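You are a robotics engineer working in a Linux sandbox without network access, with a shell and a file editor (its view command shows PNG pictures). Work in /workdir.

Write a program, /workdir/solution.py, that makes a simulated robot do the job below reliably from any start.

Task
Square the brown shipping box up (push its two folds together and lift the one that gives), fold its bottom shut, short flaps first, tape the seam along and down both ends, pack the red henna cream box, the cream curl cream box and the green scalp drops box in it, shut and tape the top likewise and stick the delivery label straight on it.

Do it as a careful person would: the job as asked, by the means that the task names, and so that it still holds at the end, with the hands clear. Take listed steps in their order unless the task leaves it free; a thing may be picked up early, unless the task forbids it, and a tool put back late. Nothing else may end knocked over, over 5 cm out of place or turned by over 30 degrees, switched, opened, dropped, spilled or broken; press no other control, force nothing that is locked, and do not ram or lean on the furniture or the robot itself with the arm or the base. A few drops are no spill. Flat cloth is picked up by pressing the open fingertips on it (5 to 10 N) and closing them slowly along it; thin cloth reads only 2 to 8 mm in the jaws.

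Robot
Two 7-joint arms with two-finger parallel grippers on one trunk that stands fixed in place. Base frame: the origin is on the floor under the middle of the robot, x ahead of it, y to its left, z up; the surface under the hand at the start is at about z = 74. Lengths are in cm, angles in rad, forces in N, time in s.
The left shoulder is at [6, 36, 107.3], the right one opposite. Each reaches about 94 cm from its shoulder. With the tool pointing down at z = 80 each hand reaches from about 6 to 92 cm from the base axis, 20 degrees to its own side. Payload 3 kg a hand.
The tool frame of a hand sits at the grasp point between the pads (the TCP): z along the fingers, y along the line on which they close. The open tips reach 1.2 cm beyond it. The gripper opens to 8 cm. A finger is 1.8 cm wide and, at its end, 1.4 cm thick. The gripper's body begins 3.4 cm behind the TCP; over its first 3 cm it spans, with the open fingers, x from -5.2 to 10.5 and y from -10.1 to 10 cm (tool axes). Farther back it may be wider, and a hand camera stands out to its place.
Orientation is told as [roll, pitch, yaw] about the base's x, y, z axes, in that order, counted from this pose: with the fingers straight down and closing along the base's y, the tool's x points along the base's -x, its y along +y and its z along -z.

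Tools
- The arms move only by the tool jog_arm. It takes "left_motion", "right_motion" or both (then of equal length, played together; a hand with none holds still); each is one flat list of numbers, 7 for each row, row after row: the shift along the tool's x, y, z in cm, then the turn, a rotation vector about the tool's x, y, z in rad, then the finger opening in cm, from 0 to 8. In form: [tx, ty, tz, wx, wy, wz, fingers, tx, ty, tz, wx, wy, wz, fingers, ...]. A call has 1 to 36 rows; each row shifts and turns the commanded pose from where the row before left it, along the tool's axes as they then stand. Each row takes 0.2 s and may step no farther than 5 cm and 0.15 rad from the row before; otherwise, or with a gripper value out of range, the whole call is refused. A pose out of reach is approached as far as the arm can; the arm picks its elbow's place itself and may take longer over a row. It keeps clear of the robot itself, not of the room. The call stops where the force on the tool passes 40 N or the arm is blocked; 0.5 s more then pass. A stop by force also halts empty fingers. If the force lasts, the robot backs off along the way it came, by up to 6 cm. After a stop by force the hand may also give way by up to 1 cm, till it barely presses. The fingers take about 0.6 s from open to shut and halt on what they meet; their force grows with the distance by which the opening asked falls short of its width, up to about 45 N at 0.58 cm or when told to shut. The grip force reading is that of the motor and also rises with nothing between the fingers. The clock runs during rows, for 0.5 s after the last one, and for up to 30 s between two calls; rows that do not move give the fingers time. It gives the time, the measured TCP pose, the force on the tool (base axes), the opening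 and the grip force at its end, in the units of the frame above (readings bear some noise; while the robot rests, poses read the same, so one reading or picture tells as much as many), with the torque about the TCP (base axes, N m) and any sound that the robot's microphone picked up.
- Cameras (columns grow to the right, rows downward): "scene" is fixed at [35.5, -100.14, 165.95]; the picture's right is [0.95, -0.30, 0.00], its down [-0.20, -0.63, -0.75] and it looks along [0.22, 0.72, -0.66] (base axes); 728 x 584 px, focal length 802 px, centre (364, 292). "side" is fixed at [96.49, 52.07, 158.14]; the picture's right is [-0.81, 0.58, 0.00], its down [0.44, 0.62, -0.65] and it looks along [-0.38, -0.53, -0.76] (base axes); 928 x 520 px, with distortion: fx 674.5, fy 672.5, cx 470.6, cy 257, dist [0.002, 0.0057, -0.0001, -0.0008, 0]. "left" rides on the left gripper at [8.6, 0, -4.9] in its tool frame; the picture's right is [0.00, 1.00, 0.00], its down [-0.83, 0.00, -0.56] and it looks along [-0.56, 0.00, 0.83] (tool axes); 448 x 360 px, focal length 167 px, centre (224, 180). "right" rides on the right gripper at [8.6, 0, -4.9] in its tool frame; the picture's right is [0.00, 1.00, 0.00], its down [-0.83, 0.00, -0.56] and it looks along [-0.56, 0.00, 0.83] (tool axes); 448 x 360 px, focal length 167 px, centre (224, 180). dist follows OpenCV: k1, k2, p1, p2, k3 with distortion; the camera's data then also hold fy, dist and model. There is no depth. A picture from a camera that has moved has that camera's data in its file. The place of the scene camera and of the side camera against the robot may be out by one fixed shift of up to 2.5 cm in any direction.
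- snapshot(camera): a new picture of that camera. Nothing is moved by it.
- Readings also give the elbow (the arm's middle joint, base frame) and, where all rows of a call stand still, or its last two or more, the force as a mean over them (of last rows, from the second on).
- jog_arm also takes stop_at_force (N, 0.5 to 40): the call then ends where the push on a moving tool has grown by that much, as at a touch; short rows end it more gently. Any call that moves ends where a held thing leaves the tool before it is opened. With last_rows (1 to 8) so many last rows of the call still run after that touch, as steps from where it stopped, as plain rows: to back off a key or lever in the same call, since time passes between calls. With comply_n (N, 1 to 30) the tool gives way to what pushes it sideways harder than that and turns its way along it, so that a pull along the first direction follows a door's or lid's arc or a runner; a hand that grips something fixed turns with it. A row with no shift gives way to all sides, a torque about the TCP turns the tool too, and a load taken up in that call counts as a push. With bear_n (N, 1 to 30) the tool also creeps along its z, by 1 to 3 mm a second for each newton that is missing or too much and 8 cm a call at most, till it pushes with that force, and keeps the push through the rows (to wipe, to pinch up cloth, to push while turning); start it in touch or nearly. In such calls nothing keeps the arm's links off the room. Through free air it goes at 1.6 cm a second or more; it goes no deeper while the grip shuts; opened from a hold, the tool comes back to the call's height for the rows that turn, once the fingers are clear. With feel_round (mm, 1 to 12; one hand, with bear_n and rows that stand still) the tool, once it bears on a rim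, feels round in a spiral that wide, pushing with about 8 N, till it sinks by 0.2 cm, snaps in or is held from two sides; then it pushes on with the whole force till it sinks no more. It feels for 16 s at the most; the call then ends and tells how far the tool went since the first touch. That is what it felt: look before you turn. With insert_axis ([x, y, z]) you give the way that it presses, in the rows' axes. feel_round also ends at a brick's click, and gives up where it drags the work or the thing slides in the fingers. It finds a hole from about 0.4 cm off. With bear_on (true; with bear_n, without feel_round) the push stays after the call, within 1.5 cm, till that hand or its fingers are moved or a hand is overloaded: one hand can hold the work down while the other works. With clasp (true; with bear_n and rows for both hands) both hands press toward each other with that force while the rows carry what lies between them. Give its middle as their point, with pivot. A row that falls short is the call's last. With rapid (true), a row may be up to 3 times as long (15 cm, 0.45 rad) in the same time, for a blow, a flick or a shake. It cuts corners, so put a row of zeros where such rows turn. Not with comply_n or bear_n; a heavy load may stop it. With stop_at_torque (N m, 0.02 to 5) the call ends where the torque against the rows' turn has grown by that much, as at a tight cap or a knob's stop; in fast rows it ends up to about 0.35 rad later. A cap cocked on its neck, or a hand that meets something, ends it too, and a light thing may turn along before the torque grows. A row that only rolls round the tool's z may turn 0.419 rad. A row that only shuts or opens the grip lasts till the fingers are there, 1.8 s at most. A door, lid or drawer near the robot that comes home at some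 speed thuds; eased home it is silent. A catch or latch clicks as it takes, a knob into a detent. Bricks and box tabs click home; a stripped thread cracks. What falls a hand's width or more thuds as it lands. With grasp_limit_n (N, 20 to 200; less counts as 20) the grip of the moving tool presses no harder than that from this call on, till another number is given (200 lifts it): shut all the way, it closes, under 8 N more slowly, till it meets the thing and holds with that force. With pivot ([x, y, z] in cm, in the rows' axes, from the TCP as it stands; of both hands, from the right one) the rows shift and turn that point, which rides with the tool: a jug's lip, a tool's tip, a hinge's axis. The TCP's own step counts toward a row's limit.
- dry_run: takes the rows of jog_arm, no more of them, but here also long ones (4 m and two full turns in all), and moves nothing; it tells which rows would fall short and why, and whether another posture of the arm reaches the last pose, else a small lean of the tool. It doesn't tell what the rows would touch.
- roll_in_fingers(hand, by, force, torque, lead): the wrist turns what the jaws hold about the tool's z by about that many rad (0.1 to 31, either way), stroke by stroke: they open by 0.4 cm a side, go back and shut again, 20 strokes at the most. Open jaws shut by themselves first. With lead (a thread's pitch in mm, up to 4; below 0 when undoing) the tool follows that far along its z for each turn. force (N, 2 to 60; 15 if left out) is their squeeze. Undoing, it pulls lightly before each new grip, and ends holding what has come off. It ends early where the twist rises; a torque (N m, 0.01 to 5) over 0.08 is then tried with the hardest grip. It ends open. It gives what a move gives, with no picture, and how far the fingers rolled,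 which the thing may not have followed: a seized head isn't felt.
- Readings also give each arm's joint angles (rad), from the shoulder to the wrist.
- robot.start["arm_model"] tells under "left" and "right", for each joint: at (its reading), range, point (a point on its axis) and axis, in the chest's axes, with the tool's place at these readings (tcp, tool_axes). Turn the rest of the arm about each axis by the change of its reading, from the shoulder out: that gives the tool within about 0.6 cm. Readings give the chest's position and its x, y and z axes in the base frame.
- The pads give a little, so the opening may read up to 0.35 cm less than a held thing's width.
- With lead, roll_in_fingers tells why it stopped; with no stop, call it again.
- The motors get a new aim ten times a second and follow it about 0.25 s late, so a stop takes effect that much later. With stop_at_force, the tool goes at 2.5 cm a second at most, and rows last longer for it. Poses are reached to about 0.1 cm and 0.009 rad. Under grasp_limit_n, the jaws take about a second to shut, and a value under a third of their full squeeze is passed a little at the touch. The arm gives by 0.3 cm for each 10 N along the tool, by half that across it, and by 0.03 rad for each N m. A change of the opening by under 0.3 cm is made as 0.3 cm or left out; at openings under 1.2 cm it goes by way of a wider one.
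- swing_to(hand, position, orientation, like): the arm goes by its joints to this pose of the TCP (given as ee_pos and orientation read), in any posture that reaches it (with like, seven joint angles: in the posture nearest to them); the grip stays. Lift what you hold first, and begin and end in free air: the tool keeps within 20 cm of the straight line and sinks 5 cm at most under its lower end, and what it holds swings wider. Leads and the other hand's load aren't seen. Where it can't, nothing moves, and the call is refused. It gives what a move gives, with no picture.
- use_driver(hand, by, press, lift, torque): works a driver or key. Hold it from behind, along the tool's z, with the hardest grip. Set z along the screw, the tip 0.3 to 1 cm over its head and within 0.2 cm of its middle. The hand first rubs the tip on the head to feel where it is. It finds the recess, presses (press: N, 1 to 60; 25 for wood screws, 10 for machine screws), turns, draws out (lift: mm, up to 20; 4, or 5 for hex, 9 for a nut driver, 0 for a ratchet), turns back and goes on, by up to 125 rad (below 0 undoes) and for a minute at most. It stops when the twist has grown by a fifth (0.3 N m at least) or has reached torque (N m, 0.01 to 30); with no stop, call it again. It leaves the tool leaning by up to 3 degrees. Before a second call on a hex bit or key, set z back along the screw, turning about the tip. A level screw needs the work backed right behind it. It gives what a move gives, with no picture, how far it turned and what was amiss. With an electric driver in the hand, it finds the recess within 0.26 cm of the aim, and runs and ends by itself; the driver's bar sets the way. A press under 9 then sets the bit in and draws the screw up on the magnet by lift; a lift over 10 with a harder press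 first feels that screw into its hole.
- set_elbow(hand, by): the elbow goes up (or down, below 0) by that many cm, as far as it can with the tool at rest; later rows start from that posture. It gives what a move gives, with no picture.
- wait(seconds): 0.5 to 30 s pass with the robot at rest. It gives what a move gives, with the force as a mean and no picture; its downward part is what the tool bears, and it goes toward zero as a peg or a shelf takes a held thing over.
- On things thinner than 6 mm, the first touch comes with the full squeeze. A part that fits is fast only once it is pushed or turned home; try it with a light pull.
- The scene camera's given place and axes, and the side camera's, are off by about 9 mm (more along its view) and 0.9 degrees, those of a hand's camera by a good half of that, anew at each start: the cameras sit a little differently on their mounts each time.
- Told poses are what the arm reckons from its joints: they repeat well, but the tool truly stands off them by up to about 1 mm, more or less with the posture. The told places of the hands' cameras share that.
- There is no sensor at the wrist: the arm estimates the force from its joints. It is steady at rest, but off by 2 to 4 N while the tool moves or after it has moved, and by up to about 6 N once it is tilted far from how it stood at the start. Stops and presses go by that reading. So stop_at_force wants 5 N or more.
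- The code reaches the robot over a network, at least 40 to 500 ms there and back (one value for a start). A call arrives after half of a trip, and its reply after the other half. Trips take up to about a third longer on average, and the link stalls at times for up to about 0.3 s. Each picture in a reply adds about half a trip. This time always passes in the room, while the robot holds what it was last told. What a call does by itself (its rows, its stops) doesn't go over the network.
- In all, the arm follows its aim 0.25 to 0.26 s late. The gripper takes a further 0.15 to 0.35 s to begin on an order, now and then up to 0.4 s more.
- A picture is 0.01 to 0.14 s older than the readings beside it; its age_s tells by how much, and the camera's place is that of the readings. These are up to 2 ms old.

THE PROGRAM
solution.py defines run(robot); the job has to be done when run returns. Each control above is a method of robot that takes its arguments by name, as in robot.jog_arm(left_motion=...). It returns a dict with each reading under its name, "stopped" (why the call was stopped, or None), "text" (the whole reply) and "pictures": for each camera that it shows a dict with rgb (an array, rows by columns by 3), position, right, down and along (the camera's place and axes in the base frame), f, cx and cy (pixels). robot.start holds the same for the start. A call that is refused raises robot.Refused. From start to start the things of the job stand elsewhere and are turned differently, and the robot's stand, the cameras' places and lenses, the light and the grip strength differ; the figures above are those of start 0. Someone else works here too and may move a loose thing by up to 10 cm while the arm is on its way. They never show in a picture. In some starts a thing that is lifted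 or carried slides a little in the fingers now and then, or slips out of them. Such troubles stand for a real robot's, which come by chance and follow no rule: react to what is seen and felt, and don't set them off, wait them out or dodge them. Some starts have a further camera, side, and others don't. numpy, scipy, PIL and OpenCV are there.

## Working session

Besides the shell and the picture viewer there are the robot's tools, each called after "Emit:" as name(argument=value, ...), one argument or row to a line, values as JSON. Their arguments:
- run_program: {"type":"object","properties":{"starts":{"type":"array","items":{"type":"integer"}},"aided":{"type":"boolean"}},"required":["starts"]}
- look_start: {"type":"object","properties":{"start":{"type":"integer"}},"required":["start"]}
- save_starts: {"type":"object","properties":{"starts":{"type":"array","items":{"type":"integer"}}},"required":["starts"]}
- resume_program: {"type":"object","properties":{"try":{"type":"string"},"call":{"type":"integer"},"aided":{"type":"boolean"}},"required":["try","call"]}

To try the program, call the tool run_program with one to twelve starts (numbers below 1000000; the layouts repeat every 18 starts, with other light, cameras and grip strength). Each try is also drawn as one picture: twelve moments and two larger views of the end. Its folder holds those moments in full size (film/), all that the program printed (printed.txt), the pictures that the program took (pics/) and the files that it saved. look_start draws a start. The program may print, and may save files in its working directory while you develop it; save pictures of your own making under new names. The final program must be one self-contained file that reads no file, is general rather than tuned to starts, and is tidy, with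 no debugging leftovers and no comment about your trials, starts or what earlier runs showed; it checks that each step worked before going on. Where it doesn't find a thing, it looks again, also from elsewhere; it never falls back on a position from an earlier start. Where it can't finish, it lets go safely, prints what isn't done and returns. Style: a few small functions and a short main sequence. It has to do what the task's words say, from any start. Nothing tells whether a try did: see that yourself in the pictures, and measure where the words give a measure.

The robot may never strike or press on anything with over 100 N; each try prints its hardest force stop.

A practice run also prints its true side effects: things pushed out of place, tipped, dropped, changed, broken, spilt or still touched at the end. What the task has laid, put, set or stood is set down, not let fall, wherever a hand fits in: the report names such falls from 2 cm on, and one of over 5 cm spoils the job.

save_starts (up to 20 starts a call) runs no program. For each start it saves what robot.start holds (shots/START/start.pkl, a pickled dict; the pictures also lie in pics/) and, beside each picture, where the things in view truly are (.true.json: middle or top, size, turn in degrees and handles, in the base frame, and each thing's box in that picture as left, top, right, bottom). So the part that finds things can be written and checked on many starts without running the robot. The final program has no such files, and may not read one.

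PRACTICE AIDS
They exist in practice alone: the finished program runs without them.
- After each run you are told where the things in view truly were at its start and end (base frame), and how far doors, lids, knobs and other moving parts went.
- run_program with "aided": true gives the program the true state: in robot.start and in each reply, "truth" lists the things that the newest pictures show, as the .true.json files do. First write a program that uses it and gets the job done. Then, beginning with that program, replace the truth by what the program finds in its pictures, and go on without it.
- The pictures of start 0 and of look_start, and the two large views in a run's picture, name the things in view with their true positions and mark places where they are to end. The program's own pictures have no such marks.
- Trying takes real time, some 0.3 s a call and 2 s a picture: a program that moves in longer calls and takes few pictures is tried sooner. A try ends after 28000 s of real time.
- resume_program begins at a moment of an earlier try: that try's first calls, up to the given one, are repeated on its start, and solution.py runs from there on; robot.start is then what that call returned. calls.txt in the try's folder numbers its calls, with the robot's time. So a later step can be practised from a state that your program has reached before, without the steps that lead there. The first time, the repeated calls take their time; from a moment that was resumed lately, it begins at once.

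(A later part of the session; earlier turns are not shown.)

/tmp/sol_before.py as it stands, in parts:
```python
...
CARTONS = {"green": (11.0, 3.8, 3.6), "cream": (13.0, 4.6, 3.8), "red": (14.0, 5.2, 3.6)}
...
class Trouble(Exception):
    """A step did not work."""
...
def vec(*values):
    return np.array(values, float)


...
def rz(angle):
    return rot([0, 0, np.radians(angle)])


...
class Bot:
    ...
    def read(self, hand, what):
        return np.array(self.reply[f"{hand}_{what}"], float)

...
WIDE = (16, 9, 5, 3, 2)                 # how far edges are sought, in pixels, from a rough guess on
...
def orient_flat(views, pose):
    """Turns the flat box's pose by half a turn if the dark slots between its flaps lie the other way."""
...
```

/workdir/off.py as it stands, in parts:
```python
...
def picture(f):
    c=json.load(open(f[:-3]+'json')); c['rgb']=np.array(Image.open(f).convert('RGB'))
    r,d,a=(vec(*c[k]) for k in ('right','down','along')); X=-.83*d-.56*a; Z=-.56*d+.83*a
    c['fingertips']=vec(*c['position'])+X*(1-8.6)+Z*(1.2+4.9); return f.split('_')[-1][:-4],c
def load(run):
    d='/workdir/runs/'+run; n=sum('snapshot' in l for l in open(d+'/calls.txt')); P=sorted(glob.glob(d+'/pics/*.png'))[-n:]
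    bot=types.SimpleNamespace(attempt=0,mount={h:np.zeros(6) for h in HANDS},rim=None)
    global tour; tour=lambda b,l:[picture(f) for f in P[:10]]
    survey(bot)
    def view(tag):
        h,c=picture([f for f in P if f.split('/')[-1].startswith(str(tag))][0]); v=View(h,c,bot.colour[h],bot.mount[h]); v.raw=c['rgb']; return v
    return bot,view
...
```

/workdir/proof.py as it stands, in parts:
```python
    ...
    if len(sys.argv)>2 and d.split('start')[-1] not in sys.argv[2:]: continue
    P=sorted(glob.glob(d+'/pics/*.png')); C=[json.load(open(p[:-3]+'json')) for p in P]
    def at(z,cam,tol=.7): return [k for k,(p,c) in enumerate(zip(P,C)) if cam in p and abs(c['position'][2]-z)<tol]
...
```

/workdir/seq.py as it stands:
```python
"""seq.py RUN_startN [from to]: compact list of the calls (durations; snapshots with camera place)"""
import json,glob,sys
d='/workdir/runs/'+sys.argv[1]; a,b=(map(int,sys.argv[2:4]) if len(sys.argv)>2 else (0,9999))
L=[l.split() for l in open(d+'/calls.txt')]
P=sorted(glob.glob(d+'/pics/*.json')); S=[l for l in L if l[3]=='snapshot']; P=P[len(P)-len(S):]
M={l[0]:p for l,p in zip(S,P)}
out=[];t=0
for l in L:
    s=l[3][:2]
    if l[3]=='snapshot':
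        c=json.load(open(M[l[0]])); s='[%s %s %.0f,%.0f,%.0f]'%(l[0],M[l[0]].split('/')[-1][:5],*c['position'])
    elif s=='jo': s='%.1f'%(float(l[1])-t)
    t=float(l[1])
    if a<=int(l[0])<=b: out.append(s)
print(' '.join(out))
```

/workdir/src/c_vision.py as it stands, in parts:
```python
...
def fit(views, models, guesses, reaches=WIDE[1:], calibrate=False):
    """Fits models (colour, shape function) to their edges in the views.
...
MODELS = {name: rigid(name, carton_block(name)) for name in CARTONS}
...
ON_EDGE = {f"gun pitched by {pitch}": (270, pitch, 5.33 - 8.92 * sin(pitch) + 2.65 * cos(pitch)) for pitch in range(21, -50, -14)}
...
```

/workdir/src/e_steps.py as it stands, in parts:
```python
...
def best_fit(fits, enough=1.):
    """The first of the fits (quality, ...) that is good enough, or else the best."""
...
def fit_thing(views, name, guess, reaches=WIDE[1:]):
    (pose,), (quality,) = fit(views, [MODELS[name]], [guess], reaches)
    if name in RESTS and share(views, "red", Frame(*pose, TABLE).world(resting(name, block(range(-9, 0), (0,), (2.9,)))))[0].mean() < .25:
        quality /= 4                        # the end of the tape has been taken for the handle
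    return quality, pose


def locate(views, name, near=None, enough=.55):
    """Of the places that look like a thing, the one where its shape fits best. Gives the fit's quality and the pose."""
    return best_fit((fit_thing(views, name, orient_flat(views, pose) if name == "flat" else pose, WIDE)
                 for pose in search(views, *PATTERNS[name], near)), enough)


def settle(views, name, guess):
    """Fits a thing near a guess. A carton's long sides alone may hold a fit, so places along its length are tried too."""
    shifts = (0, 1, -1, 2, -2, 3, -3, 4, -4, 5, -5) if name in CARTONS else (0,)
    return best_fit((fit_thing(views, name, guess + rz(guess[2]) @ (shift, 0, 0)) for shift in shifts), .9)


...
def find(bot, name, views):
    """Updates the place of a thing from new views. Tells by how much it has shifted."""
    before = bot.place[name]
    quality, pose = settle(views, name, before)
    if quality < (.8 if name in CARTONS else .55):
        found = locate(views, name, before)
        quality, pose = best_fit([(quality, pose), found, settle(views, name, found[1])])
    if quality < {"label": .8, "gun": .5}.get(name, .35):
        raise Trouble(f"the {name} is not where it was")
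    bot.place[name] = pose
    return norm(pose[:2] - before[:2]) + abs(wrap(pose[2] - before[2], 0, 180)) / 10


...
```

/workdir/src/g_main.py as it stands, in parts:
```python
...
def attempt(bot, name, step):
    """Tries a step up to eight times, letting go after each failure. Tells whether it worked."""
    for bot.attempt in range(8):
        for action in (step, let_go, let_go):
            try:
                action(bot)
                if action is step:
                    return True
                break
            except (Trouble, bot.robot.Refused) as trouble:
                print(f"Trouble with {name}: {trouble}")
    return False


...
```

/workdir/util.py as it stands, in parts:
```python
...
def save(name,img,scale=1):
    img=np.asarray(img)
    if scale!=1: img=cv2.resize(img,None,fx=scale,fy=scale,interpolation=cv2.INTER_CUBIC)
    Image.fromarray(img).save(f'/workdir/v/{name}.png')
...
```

View /workdir/runs/116_start230/film.png

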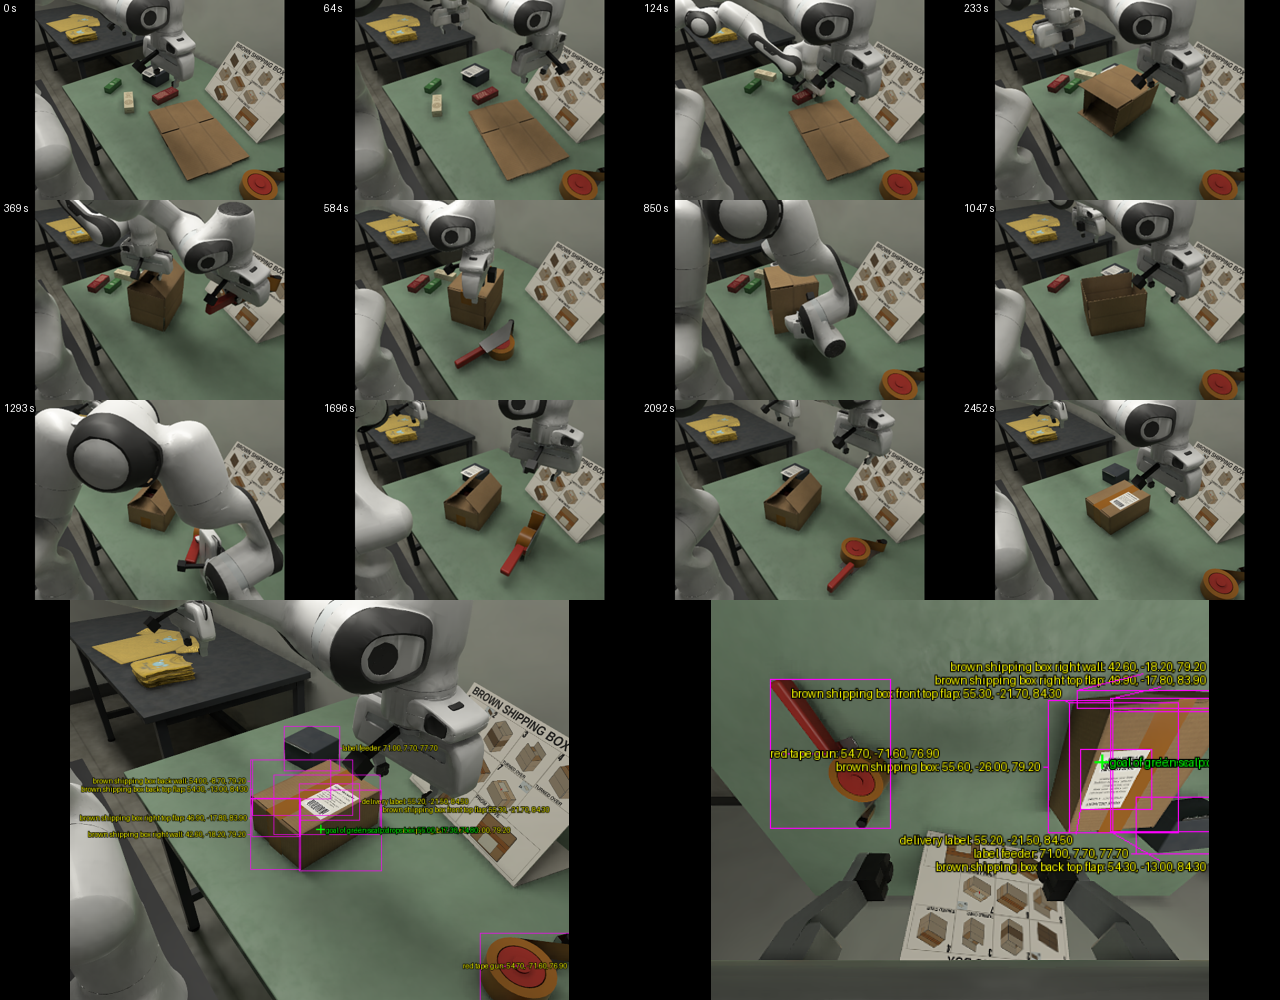

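```bash
cd /workdir && sed -i "s#P=sorted(glob.glob(d+'/pics/\*.png'))#P=sorted(glob.glob(d+'/pics/*.png'),key=lambda p:(int(p.split('/')[-1].split('_')[0]),p))#" proof.py && sed -i "s#P=sorted(glob.glob(d+'/pics/\*.json'))#P=sorted(glob.glob(d+'/pics/*.json'),key=lambda p:(int(p.split('/')[-1].split('_')[0]),p))#" seq.py && python3 proof.py 116 230 && python3 seq.py 116_start230 455 1161 | fold -w 4000
```

```text
4.5 1.0 2.6 [458 509_l 46,25,98] 1.7 [460 511_l 46,25,89] 2.5 1.2 [463 514_l 49,26,98] 1.3 1.2 [466 517_l 46,25,98] 1.9 [468 519_l 46,25,90] 2.6 1.2 [471 522_l 49,26,98] 1.4 1.2 [474 526_l 46,25,98] 1.8 [476 528_l 46,25,90] 3.5 1.6 2.4 sw sw 1.1 3.0 [484 536_l 46,12,104] [485 537_r 46,-50,104] 2.7 2.4 [488 540_l 53,-13,102] 4.5 [490 542_l 40,25,119] [491 543_r 39,-48,119] 3.7 [493 545_l 53,4,112] [494 546_r 59,-21,112] 3.6 [496 548_l 53,3,117] [497 549_r 54,-40,117] 3.4 [499 551_l 60,21,111] [500 552_r 60,-51,111] 2.9 [502 554_l 64,10,109] [503 555_r 67,-34,109] 7.3 1.0 2.0 [507 560_l 47,25,98] 1.7 [509 562_l 47,25,90] 2.8 4.2 2.3 [513 566_l 47,25,82] 2.6 1.4 3.9 1.3 2.4 2.6 1.8 2.5 1.3 1.2 [524 577_l 53,-13,102] 1.2 3.0 [527 580_l 46,12,104] [528 581_r 46,-50,104] 4.2 5.4 3.0 wa 3.6 1.7 2.4 [536 590_l 46,13,104] [537 591_r 46,-50,104] 4.4 5.2 1.1 wa 1.9 1.2 2.7 [545 599_l 46,12,104] [546 600_r 47,-50,104] sw sw 1.0 3.0 [551 605_l 46,12,104] [552 606_r 46,-50,104] 3.9 1.8 5.7 2.6 1.8 2.3 [559 614_l 51,15,104] [560 615_r 51,-47,104] sw sw 1.1 2.4 [565 620_r 43,-77,104] 1.8 [567 622_r 43,-77,95] 1.4 7.7 2.0 1.8 1.9 1.8 1.6 1.9 sw sw 1.0 3.7 [580 635_l 51,16,104] [581 636_r 51,-47,104] 2.3 2.1 [584 639_l 51,16,104] [585 640_r 51,-47,104] 4.8 [587 642_l 39,25,119] [588 643_r 39,-48,119] 3.2 [590 645_l 53,4,112] [591 646_r 58,-21,112] 2.9 [593 648_l 53,3,117] [594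 649_r 53,-40,117] 3.2 [596 652_l 60,21,111] [597 653_r 60,-50,111] 2.9 [599 655_l 64,10,109] [600 656_r 66,-34,109] sw 16.4 [603 659_r 41,-58,109] 3.3 [605 661_r 41,-77,109] 3.3 [607 663_r 60,-74,109] 6.6 2.7 [610 666_r 43,-79,109] 1.7 [612 668_r 42,-79,96] 1.3 7.9 2.0 3.0 3.1 4.7 3.3 1.8 4.5 1.1 3.1 [624 681_l 51,16,104] [625 682_r 51,-47,104] 5.1 [627 684_l 39,25,119] [628 685_r 39,-48,119] 3.0 [630 687_l 53,3,112] [631 688_r 59,-22,112] 3.2 [633 690_l 53,3,117] [634 691_r 53,-40,117] 3.3 [636 693_l 60,20,111] [637 694_r 60,-51,111] 3.1 [639 696_l 65,9,109] [640 697_r 67,-34,109] sw 14.2 [643 700_r 40,-40,109] 3.4 [645 702_r 40,-59,109] 3.3 [647 704_r 59,-56,109] 6.5 4.0 [650 708_r 44,-52,115] 1.4 [652 710_r 44,-52,107] 1.6 7.8 1.7 2.7 1.9 3.2 2.0 1.5 2.6 sw sw 1.0 2.9 [666 724_l 51,16,104] [667 725_r 51,-47,104] 2.4 2.7 [670 728_l 51,16,104] [671 729_r 51,-47,104] 5.2 [673 731_l 39,25,119] [674 732_r 39,-48,119] 3.1 [676 734_l 53,3,112] [677 735_r 58,-21,112] 3.1 [679 737_l 53,3,117] [680 738_r 53,-40,117] 3.3 [682 740_l 60,21,111] [683 741_r 60,-50,111] 3.0 [685 743_l 65,10,109] [686 744_r 66,-34,109] sw 15.4 [689 748_r 41,-35,109] 3.3 [691 750_r 41,-54,109] 3.3 [693 752_r 60,-50,109] 6.6 4.5 [696 755_r 44,-44,115] 1.3 [698 757_r 44,-44,107] 1.7 7.9 1.7 2.0 1.5 1.6 2.2 sw sw 0.9 3.0 [710 769_l 51,16,104] [711 770_r 51,-47,104] 2.2 2.8 [714 773_l 51,17,104] [715 774_r 51,-45,104] 5.0 [717 776_l 39,25,119] [718 777_r 39,-48,119] 3.1 [720 779_l 52,4,112] [721 780_r 59,-21,112] 3.7 [723 782_l 53,3,117] [724 783_r 54,-40,117] 3.2 [726 785_l 60,21,111] [727 786_r 60,-50,111] 3.6 [729 788_l 64,10,109] [730 789_r 67,-34,109] sw 16.4 [733 793_r 39,-20,109] 3.3 [735 795_r 39,-39,109] 3.3 [737 797_r 58,-36,109] 6.1 2.1 [740 800_r 55,-40,108] 1.8 [742 802_r 55,-40,98] 2.1 2.6 1.7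 2.4 2.1 [748 808_r 51,-48,108] 1.7 3.6 [751 811_r 30,-37,109] 1.8 [753 813_r 30,-37,96] 2.2 8.1 1.7 3.1 2.4 3.9 3.3 2.4 3.7 1.0 3.2 [765 826_l 51,17,104] [766 827_r 51,-45,104] 4.6 [768 829_l 39,25,119] [769 830_r 39,-48,119] 2.9 [771 832_l 53,3,112] [772 833_r 59,-21,112] 3.7 [774 835_l 53,3,117] [775 836_r 53,-40,117] 3.4 [777 838_l 60,21,111] [778 839_r 60,-50,111] 3.0 [780 841_l 64,9,109] [781 842_r 67,-34,109] sw 15.7 [784 845_r 44,-38,109] 3.5 [786 847_r 44,-58,109] 3.4 [788 849_r 63,-54,109] 6.5 4.0 [791 852_r 49,-49,115] 1.7 2.4 [794 855_r 25,-56,115] 1.5 3.2 [797 858_r 48,-50,115] 1.6 3.2 [800 861_r 26,-58,115] 1.5 3.1 [803 864_r 48,-50,115] 2.4 2.3 1.6 sw sw 1.1 3.1 [811 873_l 51,17,104] [812 874_r 50,-45,104] 2.2 2.2 [815 877_l 51,17,104] [816 878_r 51,-45,104] 4.4 [818 880_l 39,25,119] [819 8
81_r 39,-48,119] 3.1 [821 883_l 53,3,112] [822 884_r 58,-21,112] 3.0 [824 886_l 54,3,117] [825 887_r 53,-40,117] 3.3 [827 889_l 60,21,111] [828 890_r 60,-51,111] 2.9 [830 892_l 65,9,109] [831 893_r 66,-34,109] sw 15.8 [834 896_r 44,-38,109] 3.4 [836 898_r 44,-58,109] 3.4 [838 900_r 63,-54,109] 6.5 3.9 [841 903_r 48,-49,115] 1.7 [843 905_r 49,-50,107] 1.4 7.9 2.0 2.5 1.6 3.1 4.1 1.8 3.6 1.0 3.1 [855 918_l 51,17,104] [856 919_r 50,-45,104] 5.2 [858 921_l 39,25,119] [859 922_r 39,-48,119] 3.6 [861 924_l 53,3,112] [862 925_r 59,-21,112] 2.8 [864 927_l 53,3,117] [865 928_r 53,-40,117] 3.4 [867 930_l 60,21,111] [868 931_r 60,-50,111] 2.9 [870 933_l 64,9,109] [871 934_r 66,-34,109] sw 6.6 [874 937_r 45,-45,109] 3.2 [876 939_r 45,-64,109] 3.3 [878 941_r 64,-61,109] 1.6 4.1 [881 944_r 42,-58,109] 1.7 [883 946_r 42,-58,96] 1.5 7.8 2.0 2.8 1.7 1.7 2.0 sw sw 0.9 3.0 [895 959_l 51,17,104] [896 960_r 50,-45,104] 2.2 2.0 [899 963_l 51,17,104] [900 964_r 51,-45,104] 4.2 [902 966_l 39,25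,119] [903 967_r 39,-48,119] 3.1 [905 969_l 53,3,112] [906 970_r 58,-21,112] 3.0 [908 972_l 53,3,117] [909 973_r 53,-40,117] 3.5 [911 975_l 60,21,111] [912 976_r 60,-51,111] 3.1 [914 978_l 65,10,109] [915 979_r 66,-34,109] sw 16.5 [918 982_r 38,-50,109] 3.4 [920 984_r 38,-69,109] 3.3 [922 986_r 57,-66,109] 6.4 2.7 [925 989_r 42,-72,109] 1.8 [927 991_r 42,-72,96] 2.0 8.8 1.8 2.9 2.8 4.1 3.4 2.2 3.9 0.9 3.2 [939 1004_ 51,17,104] [940 1005_ 51,-45,104] 5.1 [942 1007_ 40,25,119] [943 1008_ 40,-47,119] 3.7 [945 1010_ 52,4,112] [946 1011_ 59,-21,112] 2.9 [948 1013_ 53,3,117] [949 1014_ 54,-39,117] 3.3 [951 1016_ 60,21,111] [952 1017_ 60,-50,111] 2.9 [954 1019_ 64,9,109] [955 1020_ 67,-34,109] sw 14.7 [958 1023_ 40,-39,109] 3.3 [960 1025_ 40,-59,109] 3.3 [962 1027_ 59,-55,109] 6.8 4.0 [965 1030_ 44,-51,115] 1.4 [967 1032_ 44,-51,107] 1.5 7.8 1.9 2.6 1.8 3.2 4.0 1.9 3.5 1.0 2.9 [979 1044_ 51,17,104] [980 1045_ 50,-45,104] 4.7 [982 1047_ 39,25,119] [983 1048_ 39,-48,119] 3.0 [985 1050_ 52,3,112] [986 1051_ 58,-21,112] 2.8 [988 1054_ 53,3,117] [989 1055_ 53,-40,117] 3.4 [991 1057_ 60,21,111] [992 1058_ 60,-51,111] 2.9 [994 1060_ 64,9,109] [995 1061_ 66,-34,109] sw 6.6 [998 1064_ 44,-45,109] 3.4 [1000 1066_ 45,-64,109] 3.5 [1002 1068_ 64,-61,109] 1.7 4.5 [1005 1071_ 41,-56,109] 1.8 [1007 1073_ 41,-56,96] 1.4 7.8 1.8 1.4 1.6 1.5 2.9 sw sw 1.0 2.9 [1019 1085_ 51,17,104] [1020 1086_ 51,-45,104] 2.5 2.0 [1023 1089_ 51,17,104] [1024 1090_ 51,-45,104] 4.6 [1026 1092_ 39,25,119] [1027 1093_ 39,-48,119] 2.9 [1029 1095_ 53,4,112] [1030 1096_ 59,-21,112] 3.0 [1032 1098_ 53,3,117] [1033 1099_ 53,-40,117] 3.3 [1035 1101_ 60,21,111] [1036 1102_ 60,-51,111] 2.9 [1038 1104_ 64,9,109] [1039 1105_ 66,-34,109] sw 6.6 [1042 1108_ 44,-45,109] 3.3 [1044 1110_ 44,-64,109] 3.3 [1046 1112_ 63,-61,109] 1.8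 4.6 [1049 1116_ 41,-56,109] 1.7 [1051 1118_ 41,-56,96] 1.5 7.9 1.9 3.2 1.6 2.4 3.1 1.7 1.7 1.7 [1062 1129_ 42,-77,98] sw sw 1.0 3.1 [1067 1134_ 51,17,104] [1068 1135_ 51,-45,104] sw sw 1.0 2.4 [1073 1140_ 43,-77,104] 1.7 [1075 1142_ 42,-77,95] 1.3 7.8 1.7 1.8 2.4 3.6 2.2 6.6 2.1 3.1 1.8 2.8 3.7 1.5 8.1 2.7 2.0 6.7 3.8 4.5 3.0 1.8 1.6 1.8 [1100 1168_ 42,-77,99] 1.1 2.8 [1103 1171_ 51,17,104] [1104 1172_ 51,-45,104] 4.9 [1106 1174_ 26,-21,103] 5.2 [1108 1176_ 82,-15,103] 2.9 1.0 2.1 [1112 1180_ 51,17,104] [1113 1181_ 51,-45,104] 4.7 1.8 4.6 1.9 1.7 1.7 [1120 1188_ 51,14,104] [1121 1189_ 51,-48,104] sw sw 3.0 1.4 [1126 1194_ 56,14,95] 3.8 2.2 1.8 3.7 [1131 1199_ 55,13,100] 3.9 3.2 2.4 4.3 sw sw 3.5 [1139 1207_ 47,-22,98] 1.4 1.6 1.0 1.0 1.7 1.0 0.9 1.6 1.0 1.9 1.8 1.7 1.0 1.7 1.0 2.0 [1156 1224_ 47,-22,98] 1.9 1.6 2.6 sw sw
```

View /workdir/proof.png

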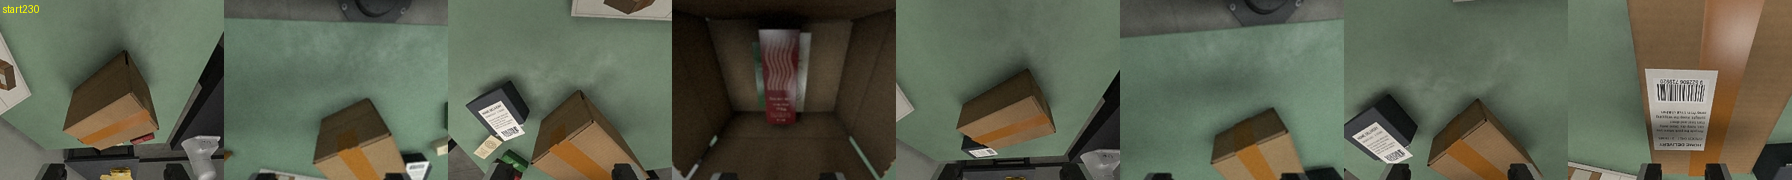

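```bash
cd /workdir; cat off.py; cat sheet.py; python3 - <<'E'
from PIL import Image, ImageDraw
import glob,json
def P(run,n): return glob.glob(f'runs/{run}/pics/{n:03d}_*.png')[0]
F=[P('116_start230',n) for n in (509,511,514,562,852,855,858,903)]
S=Image.new('RGB',(448*4,360*2))
for i,p in enumerate(F):
    im=Image.open(p).convert('RGB'); ImageDraw.Draw(im).text((3,3),p[5:],fill='yellow'); S.paste(im,(448*(i%4),360*(i//4)))
S.save('x.png')
E
```

```text
"""exec me: load(run) -> function view(name) with the survey's calibration"""
import glob, json, sys, types
exec(''.join(open(f).read() for f in sorted(glob.glob('/workdir/src/*.py'))))
from PIL import Image, ImageDraw
def picture(f):
    c=json.load(open(f[:-3]+'json')); c['rgb']=np.array(Image.open(f).convert('RGB'))
    r,d,a=(vec(*c[k]) for k in ('right','down','along')); X=-.83*d-.56*a; Z=-.56*d+.83*a
    c['fingertips']=vec(*c['position'])+X*(1-8.6)+Z*(1.2+4.9); return f.split('_')[-1][:-4],c
def load(run):
    d='/workdir/runs/'+run; n=sum('snapshot' in l for l in open(d+'/calls.txt')); P=sorted(glob.glob(d+'/pics/*.png'))[-n:]
    bot=types.SimpleNamespace(attempt=0,mount={h:np.zeros(6) for h in HANDS},rim=None)
    global tour; tour=lambda b,l:[picture(f) for f in P[:10]]
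    survey(bot)
    def view(tag):
        h,c=picture([f for f in P if f.split('/')[-1].startswith(str(tag))][0]); v=View(h,c,bot.colour[h],bot.mount[h]); v.raw=c['rgb']; return v
    return bot,view
def draw(v,name,pose):
    im=Image.fromarray(v.raw); D=ImageDraw.Draw(im); parts=MODELS[name][1](pose)
    for x,y in v.project(between(parts,outline(v,parts))): D.ellipse((x-1,y-1,x+1,y+1),fill='yellow')
    return im
"""sheet.py RUN_startN call... : hand pictures of the harness's snapshot calls -> x.png"""
import sys, glob, re
from PIL import Image, ImageDraw
d='/workdir/runs/'+sys.argv[1]
snaps=[int(l.split()[0][1:]) for l in open(d+'/log.txt') if l.startswith('#') and ' snap ' in l]
P=sorted(glob.glob(d+'/pics/*.png'),key=lambda f:int(f.split('/')[-1].split('_')[0]))
M=dict(zip(snaps[::-1],P[::-1]))
tags=list(map(int,sys.argv[2:])); n=min(4,len(tags))
S=Image.new('RGB',(n*448,360*((len(tags)+n-1)//n)))
for i,t in enumerate(tags):
    im=Image.open(M[t]).convert('RGB').resize((448,360)); ImageDraw.Draw(im).text((3,3),str(t)+' '+M[t].split('/')[-1],fill='yellow'); S.paste(im,((i%n)*448,(i//n)*360))
S.save('/workdir/x.png')
```

View /workdir/x.png

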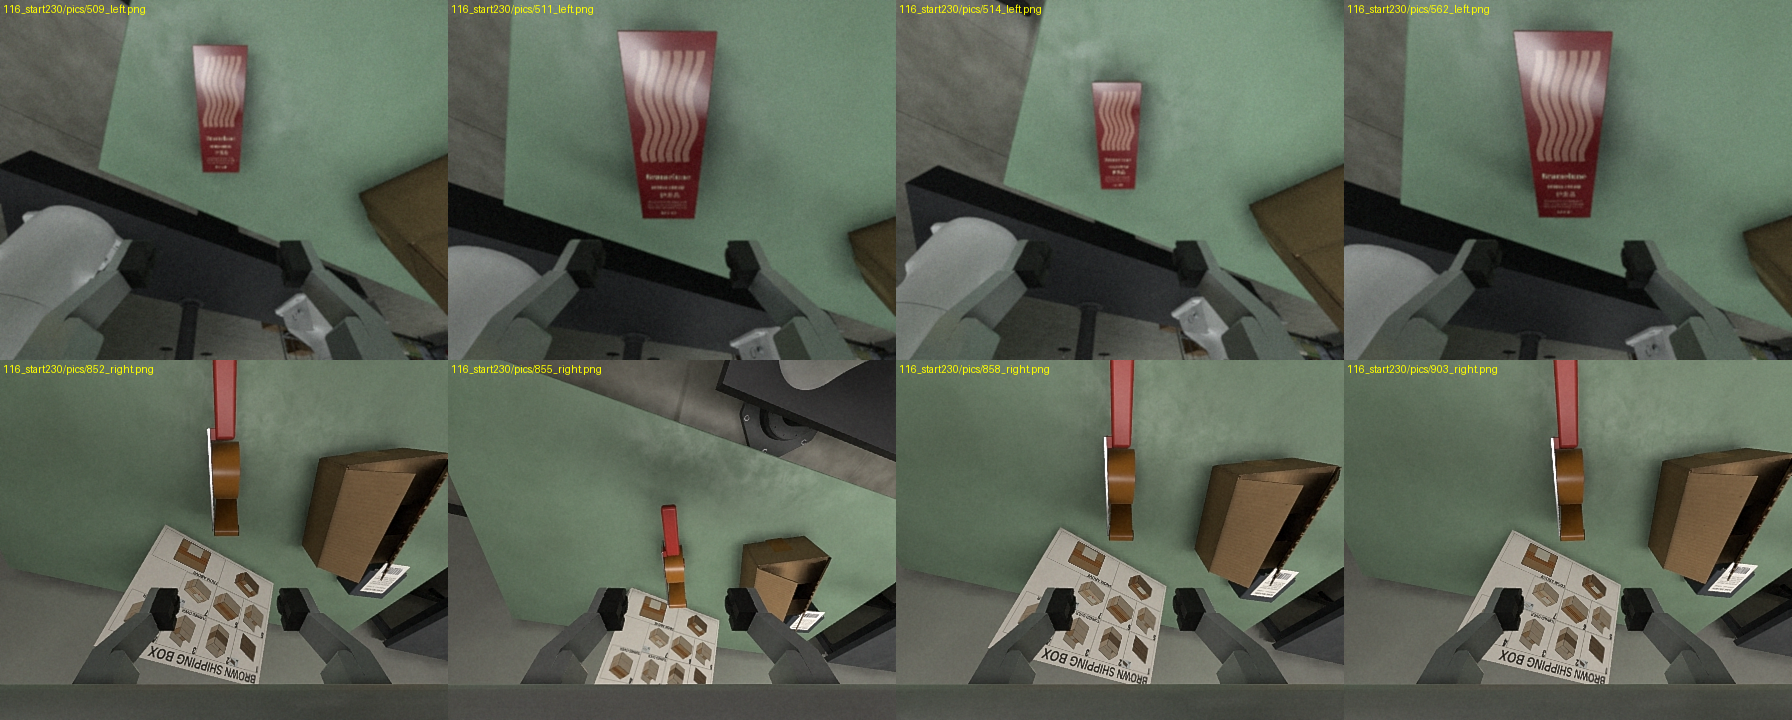

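```bash
cd /workdir && sed -n 1,215p src/c_vision.py
```

```text
# ---------------------------------------------------------------- vision

# Ranges of log(red / green), log(blue / green) and log(green), all relative to the table's colour.
COLOURS = {"table": ((-.08, .08), (-.12, .09), (-1.2, 1)), "card": ((.25, .5), (-.42, -.08), (-2, 1)),
           "red": ((.33, 9), (-.07, 1), (-2, 1)), "cream": ((.16, .29), (-.08, .075), (-.1, 2)),
           "green": ((-9, -.1), (-9, 0), (-1.2, 1)), "white": ((.1, .22), (.085, .25), (.1, 2)),
           "tape": ((.33, 1), (-2, -.42), (-2, 1))}
CELL, CORNER = .5, vec(15, -95)         # the map of the table
WIDE = (16, 9, 5, 3, 2)                 # how far edges are sought, in pixels, from a rough guess on
GRID = np.stack(np.meshgrid(*[c + CELL * np.arange(n) for c, n in zip(CORNER, (190, 320))], indexing="ij"), -1)


def table_colour(pictures):
    pixels = np.vstack([p["rgb"][:220:3, ::3].reshape(-1, 3) for p in pictures]) + 4.
    greenish = (pixels[:, 1] > 1.02 * pixels[:, 0]) & (pixels[:, 1] > pixels[:, 2]) & (pixels[:, 1] > 50)
    return np.median(pixels[greenish], 0)


class View:
    """A hand camera's picture. mount is the camera's error of place and axes, shared by its views."""

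    def __init__(self, hand, picture, table, mount):
        self.hand, self.mount = hand, mount
        self.place = vec(*picture["position"])
        self.axes = Rotation.from_matrix(np.c_[picture["right"], picture["down"], picture["along"]]).as_matrix()
        self.focal, self.centre = vec(picture["f"], picture.get("fy", picture["f"])), vec(picture["cx"], picture["cy"])
        image = picture["rgb"].astype(np.float32)
        if picture.get("dist") is not None:
            image = cv2.undistort(image, np.r_[np.c_[np.diag(self.focal), self.centre], [[0, 0, 1]]], vec(*picture["dist"]))
        self.rgb = (cv2.GaussianBlur(image, (0, 0), .7) + 4) / table.astype(np.float32)
        self.limit = vec(image.shape[1], self.project(picture["fingertips"])[1]) - 4

    def mask(self, colour):
        red, green, blue = np.log(self.rgb).transpose(2, 0, 1)
        tests = zip((red - green, blue - green, green), COLOURS[colour])
        return np.all([(low < value) & (value < high) for value, (low, high) in tests], 0).astype(np.float32)

    def contrast(self, colour):
        """A picture in which a thing of that colour is brighter than what lies round it."""
        warmth = self.rgb[..., 0] - self.rgb[..., 1]
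        return {"green": -warmth, "white": self.rgb[..., 2] - .3}.get(colour, warmth)

    def project(self, points, mount=None):
        mount = self.mount if mount is None else mount
        local = ((points - self.place) @ self.axes - mount[:3]) @ rot(np.radians(mount[3:]))
        return self.centre - .5 + self.focal * local[..., :2] / np.maximum(local[..., 2:], .5)

    def shows(self, pixels):
        """Which of the pixels lie in the picture, above the fingers."""
        return ((pixels > 3) & (pixels < self.limit)).all(-1)


def sample(image, pixels):
    return map_coordinates(image, [pixels[..., 1], pixels[..., 0]], order=1, mode="nearest")


def share(views, colour, points):
    """For each point, the share of the views of it that show the colour there, and their number."""
    hits, count = np.zeros((2, *points.shape[:-1]))
    for view in views:
        pixels = view.project(points)
        seen = view.shows(pixels)
        hits += seen * sample(view.mask(colour), pixels)
        count += seen
    return hits / np.maximum(count, 1), count


def level(z):
    return np.dstack([GRID, np.full(GRID.shape[:2], z)])


def search(views, layers, yaws, near=None):
    """Yields the poses on the table that best show a pattern of (colour, height, weight of x and y) layers."""
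    maps = [share(views, colour, level(z))[0].astype(np.float32) for colour, z, _ in layers]
    offsets = np.stack(np.meshgrid(*[CELL * np.arange(-56, 57)] * 2, indexing="ij"), -1)
    scores = []
    for yaw in yaws:
        kernels = [weight(*np.moveaxis(offsets @ rz(yaw)[:2, :2], -1, 0)).astype(np.float32) for _, _, weight in layers]
        scores.append(np.mean([cv2.filter2D(m, -1, k / k[k > 0].sum(), borderType=cv2.BORDER_CONSTANT)
                               for m, k in zip(maps, kernels)], 0))
    best = np.max(scores, 0) * (GRID[..., 0] < 96 if near is None else norm(GRID - near[:2], axis=-1) < 16)
    for _ in range(3):
        cell = np.unravel_index(best.argmax(), best.shape)
        yield vec(*GRID[cell], yaws[np.argmax([score[cell] for score in scores])])
        best[norm(GRID - GRID[cell], axis=-1) < 7] = 0


def patch(length, width, centre=(0, 0), rim=2.5):
    """A weight that is 1 on a rectangle and negative round it."""
    def weight(x, y):
        outside = np.maximum(abs(x - centre[0]) - length / 2, abs(y - centre[1]) - width / 2)
        return np.where(outside < 0, 1, -.5 * (outside < rim))
    return weight


def outline(view, parts):
    """Points along the silhouette of convex parts: corner numbers, the share between them, and the normals."""
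    pixels, first = view.project(np.vstack(parts)), np.cumsum([0] + [len(part) for part in parts])
    hulls = [a + cv2.convexHull(pixels[a:b].astype(np.float32), returnPoints=False)[:, 0] for a, b in zip(first, first[1:])]
    rows = []
    for hull in hulls:
        for i, j in zip(hull, np.roll(hull, -1)):
            length = norm(pixels[j] - pixels[i])
            if 1 < length < 2000:
                normal = (pixels[j] - pixels[i])[::-1] * (1, -1) / length
                rows += [(i, j, t, *normal) for t in np.linspace(0, 1, 3 + int(min(length / 5, 60)))[1:-1]]
    rows = np.reshape(rows, (-1, 5))
    at = view.project(between(parts, rows))
    keep = view.shows(at)
    for hull in hulls:
        corners, edges = pixels[hull], pixels[np.roll(hull, -1)] - pixels[hull]
        offsets = (at + .3 * rows[:, 3:])[:, None] - corners
        keep &= (offsets[..., 0] * edges[:, 1] - offsets[..., 1] * edges[:, 0] > 0).any(1)
    return rows[keep]


def between(parts, rows):
    corners = np.vstack(parts)
    return corners[rows[:, 0].astype(int)] * (1 - rows[:, 2:3]) + corners[rows[:, 1].astype(int)] * rows[:, 2:3]


def find_edges(view, colour, parts, reach):
    """Looks across the silhouette for the thing's edge. Gives the rows with one, its pixels, and the rows' number."""
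    rows = outline(view, parts)
    at, steps = view.project(between(parts, rows)), np.arange(-reach - 1.5, reach + 1.6, .5)
    profile = sample(view.contrast(colour), at[:, None] + steps[:, None] * rows[:, None, 3:])
    drop = profile[:, :-6] - profile[:, 6:]
    inner, each = (drop - .5 * abs(profile[:, 6:]))[:, 1:-1], np.arange(len(rows))
    peak = inner.argmax(1) + 1
    before, top, after = (drop[each, peak + k] for k in (-1, 0, 1))
    found = (inner.max(1) > .025) & (2 * top > before + after)
    shift = steps[peak + 3] + .5 * np.clip((after - before) / np.maximum(4 * top - 2 * before - 2 * after, 1e-6), -2, 2)
    return rows[found], (at + shift[:, None] * rows[:, 3:])[found], len(rows)


def fit(views, models, guesses, reaches=WIDE[1:], calibrate=False):
    """Fits models (colour, shape function) to their edges in the views.

    Gives their parameters and the share of each outline that lies on an edge. With calibrate
    the cameras' mounts are fitted too.
    """
    cuts = np.cumsum([len(guess) for guess in guesses])
    mounts = {view.hand: view.mount for view in views}
    start = np.concatenate([*guesses, *(mounts.values() if calibrate else ())])
    firmness = np.concatenate([np.where(np.arange(len(guess)) < 2, 1, .2) for guess in guesses] + [np.ones(len(start) - cuts[-1])])

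    def errors(values):
        *poses, rest = np.split(values, cuts)
        trial = dict(zip(mounts, rest.reshape(-1, 6)))
        shapes = [shape(pose) for (_, shape), pose in zip(models, poses)]
        return [((view.project(between(shapes[n], rows), trial.get(view.hand)) - pixels) * rows[:, 3:]).sum(1)
                for n, view, rows, pixels, _ in edges]

    def residuals(values, scale):
        error = np.concatenate(errors(values)) / scale
        return np.r_[scale * np.sign(error) * np.sqrt(np.log1p(error ** 2)), firmness * (values - start)]

    values = start
    for reach in reaches:
        poses = np.split(values, cuts)[:-1]
        edges = [(n, view, *find_edges(view, colour, shape(poses[n]), reach))
                 for n, (colour, shape) in enumerate(models) for view in views]
        values = start + least_squares(lambda step: residuals(start + step, reach / 4), values - start, method="lm",
                                       x_scale=1., max_nfev=15 * len(start)).x
        for mount, new in zip(mounts.values(), values[cuts[-1]:].reshape(-1, 6)):
            mount[:] = new
    good, total = np.zeros((2, len(models)))
    for (n, *_, count), error in zip(edges, errors(values)):
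        good[n] += (abs(error) < 1.5).sum()
        total[n] += count
    return np.split(values, cuts)[:-1], good / np.maximum(total, 25)


# ---------------------------------------------------------------- the things

def rigid(colour, *parts):
    return colour, lambda pose: [Frame(*pose, TABLE).world(part) for part in parts]


def disc(x, y, radius, zs):
    return np.array([rz(a) @ vec(radius, 0, z) + (x, y, 0) for a in range(0, 360, 15) for z in zs])


def carton_block(name):
    length, width, height = CARTONS[name]
    return block((-length / 2, length / 2), (-width / 2, width / 2), (0, height))


# The flat box has x toward the fold that gives and y toward its top flaps. The gun's origin is where it is
# gripped, with x toward its roller. The label has x toward the end that lies on the feeder.
ROLL = disc(8.92, 2.65, 5.33, (.5, 5.55))
HANDLE = np.vstack([block((-9.8, 2.8), (-.95, .95), (1.6, 4.25)), block((-9.3, 2.8), (-.45, .45), (1.1, 4.75))])
LABEL = block((-5.7, 5.7), (-3.8, 3.8), (0,))
MODELS = {name: rigid(name, carton_block(name)) for name in CARTONS}
MODELS["flat"] = rigid("card", block((-20.5, 3.5), (-13.6, 13.6), (0, .35)), block((-3.5, 20.5), (-13.6, 13.6), (1.05, 1.4)),
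                       block((-20.5, -3.5), (-13.15, 13.15), (.45, .8)), block((3.5, 20.5), (-13.15, 13.15), (.3, .65)))
MODELS["label"] = rigid("white", LABEL + (0, 0, 7.5))
MODELS["gun"] = rigid("red", ROLL, HANDLE)
PATTERNS = {name: ([(name, TABLE + size[2], patch(*size[:2]))], range(-90, 90, 10)) for name, size in CARTONS.items()}
PATTERNS["flat"] = [("card", TABLE + 1, patch(41, 27.2))], range(-180, 0, 4)
PATTERNS["label"] = [("white", TABLE + 7.5, patch(11.4, 7.6, rim=2))], range(-90, 90, 10)
PATTERNS["gun"] = [("red", TABLE + 4.4, patch(12, 2.4, (-3.8, 0), 2)), ("red", TABLE + 5.5, patch(6, 6, (8.9, 2.6), 2)),
                   ("tape", TABLE + 4.5, lambda x, y: 1. * (abs(np.hypot(x - 8.9, y - 2.6) - 4.6) < 1))], range(-180, 180, 8)

# How a tape gun that has fallen may lie: its roll, its pitch and the height of its handle. On edge it stands on its roll of tape.
ON_EDGE = {f"gun pitched by {pitch}": (270, pitch, 5.33 - 8.92 * sin(pitch) + 2.65 * cos(pitch)) for pitch in range(21, -50, -14)}
RESTS = {"fallen gun": (0, 0, 2.9), "gun upside down": (180, 0, 2.8), **ON_EDGE}


def resting(rest, points):
    roll, pitch, height = RESTS[rest]
    return (points - (0, 0, 2.9)) @ (ry(-pitch) @ rx(roll)).T + (0, 0, height)
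```

```bash
cd /workdir && sed -i "s#P=sorted(glob.glob(d+'/pics/\*.png'))\[-n:\]#P=sorted(glob.glob(d+'/pics/*.png'),key=lambda p:(int(p.split('/')[-1].split('_')[0]),p))[-n:]#; s#startswith(str(tag))#startswith('%03d_'%int(tag))#" off.py && sed -n 215,222p src/c_vision.py && cat > t230.py <<'E'
exec(open('/workdir/off.py').read())
np.set_printoptions(precision=2,suppress=True)
bot,view=load('116_start230')
v=view(509); q,p=locate([v],'red'); q,p=settle([v],'red',p); print('509',q,p)
for tag in (509,511,514,517,519,560,562):
    v=view(tag); print(tag,[(s,round(float(r[0]),2),round(float((rz(p[2]).T@(r[1]-p))[0]),1)) for s in (0,1,-1,2,-2,3,-3,4,-4) for r in [fit_thing([v],'red',p+rz(p[2])@(s,0,0))]])
V=[view(t) for t in (845,847,849)]
for rest in ON_EDGE:
    print(rest,locate(V,rest,None,.6))
rest='gun pitched by -7'; q,p=locate(V,rest,None,.6)
for tag in (852,855,858,903,905):
    v=view(tag); print(tag,'fit',fit([v],[MODELS[rest]],[p]),'fit_thing',fit_thing([v],rest,p)[0],'locate',locate([v],rest,p))
E
time python3 t230.py
```

```text
def rest_pattern(rest):
    handle, roll = (resting(rest, part).mean(0) for part in (HANDLE, ROLL))
    return [("red", TABLE + handle[2] + 1.3, patch(12 * cos(RESTS[rest][1]), 2.8, handle[:2], 2)),
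            ("tape", TABLE + roll[2] + 2, patch(11, 9, roll[:2], 0))], range(-180, 180, 8)


509 0.9722222222222222 [41.51 22.02 30.48]
509 [(0, 0.97, 0.0), (1, 0.97, -0.0), (-1, 0.97, -0.0), (2, 0.64, 2.0), (-2, 0.97, -0.0), (3, 0.71, 3.0), (-3, 0.58, -3.0), (4, 0.7, 4.0), (-4, 0.58, -4.0)]
511 [(0, 0.56, -0.1), (1, 0.61, 0.3), (-1, 0.62, 0.3), (2, 0.64, 2.0), (-2, 0.48, -2.0), (3, 0.6, 3.0), (-3, 0.36, -2.9), (4, 0.57, 4.0), (-4, 0.33, -3.6)]
514 [(0, 0.89, -0.2), (1, 0.89, -0.2), (-1, 0.89, -0.2), (2, 0.89, -0.2), (-2, 0.68, -0.8), (3, 0.58, 3.0), (-3, 0.67, -1.8), (4, 0.55, 4.0), (-4, 0.59, -2.7)]
517 [(0, 0.89, -0.0), (1, 0.89, -0.0), (-1, 0.89, -0.0), (2, 0.64, 2.0), (-2, 0.63, -2.0), (3, 0.73, 3.0), (-3, 0.58, -3.0), (4, 0.73, 4.0), (-4, 0.58, -4.0)]
519 [(0, 0.56, -0.1), (1, 0.61, 0.2), (-1, 0.61, 0.2), (2, 0.51, 2.0), (-2, 0.41, -2.0), (3, 0.44, 3.0), (-3, 0.47, -3.0), (4, 0.67, 4.0), (-4, 0.4, -3.8)]
560 [(0, 0.99, -0.0), (1, 0.99, -0.0), (-1, 0.99, -0.0), (2, 0.64, 2.0), (-2, 0.6, -2.8), (3, 0.7, 3.0), (-3, 0.6, -2.9), (4, 0.69, 4.0), (-4, 0.6, -2.9)]
562 [(0, 0.63, -0.1), (1, 0.67, 0.3), (-1, 0.63, 0.3), (2, 0.64, 2.0), (-2, 0.46, -2.0), (3, 0.51, 3.0), (-3, 0.36, -3.0), (4, 0.62, 4.0), (-4, 0.46, -3.0)]
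gun pitched by 21 (np.float64(0.38910505836575876), array([ 47.77, -48.96,  14.76]))
gun pitched by 7 (np.float64(0.48188405797101447), array([ 47.92, -49.52,  18.17]))
gun pitched by -7 (np.float64(0.48091603053435117), array([ 48.67, -49.56,  19.97]))
gun pitched by -21 (np.float64(0.38996138996138996), array([ 49.81, -49.52,  22.71]))
gun pitched by -35 (np.float64(0.2564102564102564), array([ 51.21, -49.72,  28.91]))
gun pitched by -49 (np.float64(0.23076923076923078), array([ 53.29, -49.35,  35.36]))
852 fit ([array([ 48.5 , -49.83,  21.22])], array([0.49])) fit_thing 0.4883720930232558 locate (np.float64(0.5128205128205128), array([  41.83,  -51.73, -163.88]))
855 fit ([array([ 47.75, -49.97,  20.96])], array([0.62])) fit_thing 0.62 locate (np.float64(0.62), array([ 47.73, -49.98,  20.98]))
858 fit ([array([ 48.74, -49.76,  21.08])], array([0.53])) fit_thing 0.5333333333333333 locate (np.float64(0.5853658536585366), array([  41.93,  -52.27, -159.78]))
903 fit ([array([ 48.74, -49.75,  21.1 ])], array([0.51])) fit_thing 0.5066666666666667 locate (np.float64(0.5), array([ 48.75, -49.76,  21.05]))
905 fit ([array([ 48.77, -49.79,  21.44])], array([0.51])) fit_thing 0.5116279069767442 locate (np.float64(0.5116279069767442), array([ 48.8 , -49.78,  21.43]))
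real	0m18.769s
user	0m18.486s
sys	0m0.178s
```

```bash
cd /workdir && cat tfind.py; python3 - <<'E'
p='src/e_steps.py'; s=open(p).read()
old="        quality, pose = best_fit([(quality, pose), found, settle(views, name, found[1])])\n"
new=old+"        _, pose = best_fit([fit_thing(views, name, before), (quality, pose)], quality - .15)    # a new place must fit clearly better\n"
assert s.count(old)==1
if new not in s: s=s.replace(old,new)
old2="""    return best_fit((fit_thing(views, name, orient_flat(views, pose) if name == "flat" else pose, WIDE)
                 for pose in"""
assert old2 in s
s=s.replace(old2,old2.replace("\n                 for","\n                     for"))
open(p,'w').write(s)
p='src/g_main.py'; s=open(p).read()
s=s.replace("up to eight times","up to twelve times").replace("for bot.attempt in range(8):","for bot.attempt in range(12):")
open(p,'w').write(s)
E
diff -r src bak/src_115
```

```text
exec(open('/workdir/off.py').read())
import time
rng=np.random.default_rng(0); rows=[]
def old_find(bot,name,views):
    before=bot.place[name]; q,p=fit_thing(views,name,before)
    if q<.55: q,p=best([(q,p),locate(views,name,before)])
    if q<.35: raise Trouble()
    bot.place[name]=p
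for run in sys.argv[1:]:
    bot,view=load(run)
    for f in sorted(glob.glob(f'/workdir/runs/{run}/pics/*left.png'))[6:]:
        h,c=picture(f); z=c['position'][2]
        if abs(c['along'][2]+.83)>.02 or not(88.5<z<90.5 or 97.3<z<98.8): continue
        v=view(f.split('/')[-1]); X=-.83*vec(*c['down'])-.56*vec(*c['along']); g=vec(*(vec(*c['position'])+X*(2.65-8.6))[:2],np.degrees(np.arctan2(-X[1],-X[0])))
        q,ref,name=best([(*fit_thing([v],n,g),n) for n in CARTONS],2)
        if q<.5 or norm(ref[:2]-g[:2])>.6: continue
        o=[]
        for k in range(7):
            guess=ref+rz(ref[2])@(0 if k==0 else rng.choice((-1,1))*rng.uniform(.8,7),rng.normal(0,.4),rng.normal(0,1))*(1 if k else .3); e=[]
            for F in (old_find,find):
                bot.place[name]=guess; t=time.time()
                try: F(bot,name,[v]); e.append(norm((bot.place[name]-ref)[:2]))
                except Trouble: e.append(99)
            o.append(e); rows.append((k,z,q,*e,time.time()-t))
        o=np.array(o)
        if (o[:,1]>.5).any(): print(run,f[-12:],name,'z%.0f q%.2f'%(z,q),o[:,1].round(1))
R=np.array(rows); print(len(R),'old bad',(R[:,3]>.5).mean().round(3),'new bad',(R[:,4]>.5).mean().round(3),'unmoved bad',(R[R[:,0]==0,3:5]>.4).sum(0),'t',R[:,5].mean().round(2),R[:,5].max().round(2),'q pct',np.percentile(R[:,2],(0,10,25,50)).round(2))
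diff -r src/e_steps.py bak/src_115/e_steps.py
38c38
<                      for pose in search(views, *PATTERNS[name], near)), enough)
---
>                  for pose in search(views, *PATTERNS[name], near)), enough)
70d69
<         _, pose = best_fit([fit_thing(views, name, before), (quality, pose)], quality - .15)    # a new place must fit clearly better
diff -r src/g_main.py bak/src_115/g_main.py
31,32c31,32
<     """Tries a step up to twelve times, letting go after each failure. Tells whether it worked."""
<     for bot.attempt in range(12):
---
>     """Tries a step up to eight times, letting go after each failure. Tells whether it worked."""
>     for bot.attempt in range(8):
```

```bash
cd /workdir && cat > tfind2.py <<'E'
exec(open('/workdir/off.py').read())
rng=np.random.default_rng(0); rows=[]
def old_find(bot,name,views):
    before = bot.place[name]
    quality, pose = settle(views, name, before)
    if quality < .8:
        found = locate(views, name, before)
        quality, pose = best_fit([(quality, pose), found, settle(views, name, found[1])])
    if quality<.35: raise Trouble()
    bot.place[name]=pose
for run in sys.argv[1:]:
    bot,view=load(run); ref=None
    for f in sorted(glob.glob(f'/workdir/runs/{run}/pics/*left.png'),key=lambda p:int(p.split('/')[-1].split('_')[0]))[6:]:
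        h,c=picture(f); z=c['position'][2]
        if abs(c['along'][2]+.83)>.02 or not(88.5<z<90.5 or 97.3<z<98.8): continue
        v=view(f.split('/')[-1].split('_')[0]); X=-.83*vec(*c['down'])-.56*vec(*c['along']); g=vec(*(vec(*c['position'])+X*(2.65-8.6))[:2],np.degrees(np.arctan2(-X[1],-X[0])))
        q,ref,name=best_fit([(*fit_thing([v],n,g),n) for n in CARTONS],2)
        if q<.5 or norm(ref[:2]-g[:2])>.6: continue
        o=[]
        for k in range(5):
            guess=ref+rz(ref[2])@(0 if k<2 else rng.choice((-1,1))*rng.uniform(1.5,7),rng.normal(0,.4),rng.normal(0,1))*(1 if k>1 else .3); e=[]
            for F in (old_find,find):
                bot.place[name]=guess
                try: F(bot,name,[v]); e.append(norm((bot.place[name]-ref)[:2]))
                except Trouble: e.append(99)
            o.append(e); rows.append((k,z,q,*e))
        o=np.array(o)
        if (o>.6).any(): print(run,f[-12:],name,'z%.0f q%.2f'%(z,q),o[:,0].round(1),o[:,1].round(1))
R=np.array(rows); M=R[:,0]>1
print(len(R),'moved bad old/new',(R[M,3:5]>.6).sum(0),'of',M.sum(),'unmoved bad',(R[~M,3:5]>.6).sum(0),'of',(~M).sum(),'q pct',np.percentile(R[:,2],(0,10,25,50)).round(2))
E
export OMP_NUM_THREADS=1; (timeout 550 python3 tfind2.py 116_start230 116_start231 116_start232 116_start233 116_start234 116_start235 > /tmp/a.txt 2>&1 &) ; timeout 550 python3 tfind2.py 115_start224 115_start225 115_start226 115_start227 115_start228 115_start229 > /tmp/b.txt 2>&1; sleep 20; cat /tmp/a.txt /tmp/b.txt
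```

```text
115_start228 284_left.png red z90 q1.00 [0.2 0.2 0.2 1.6 0.2] [0.2 0.2 0.2 1.6 0.2]
290 moved bad old/new [1 1] of 174 unmoved bad [0 0] of 116 q pct [0.55 0.83 0.95 1.  ]
```

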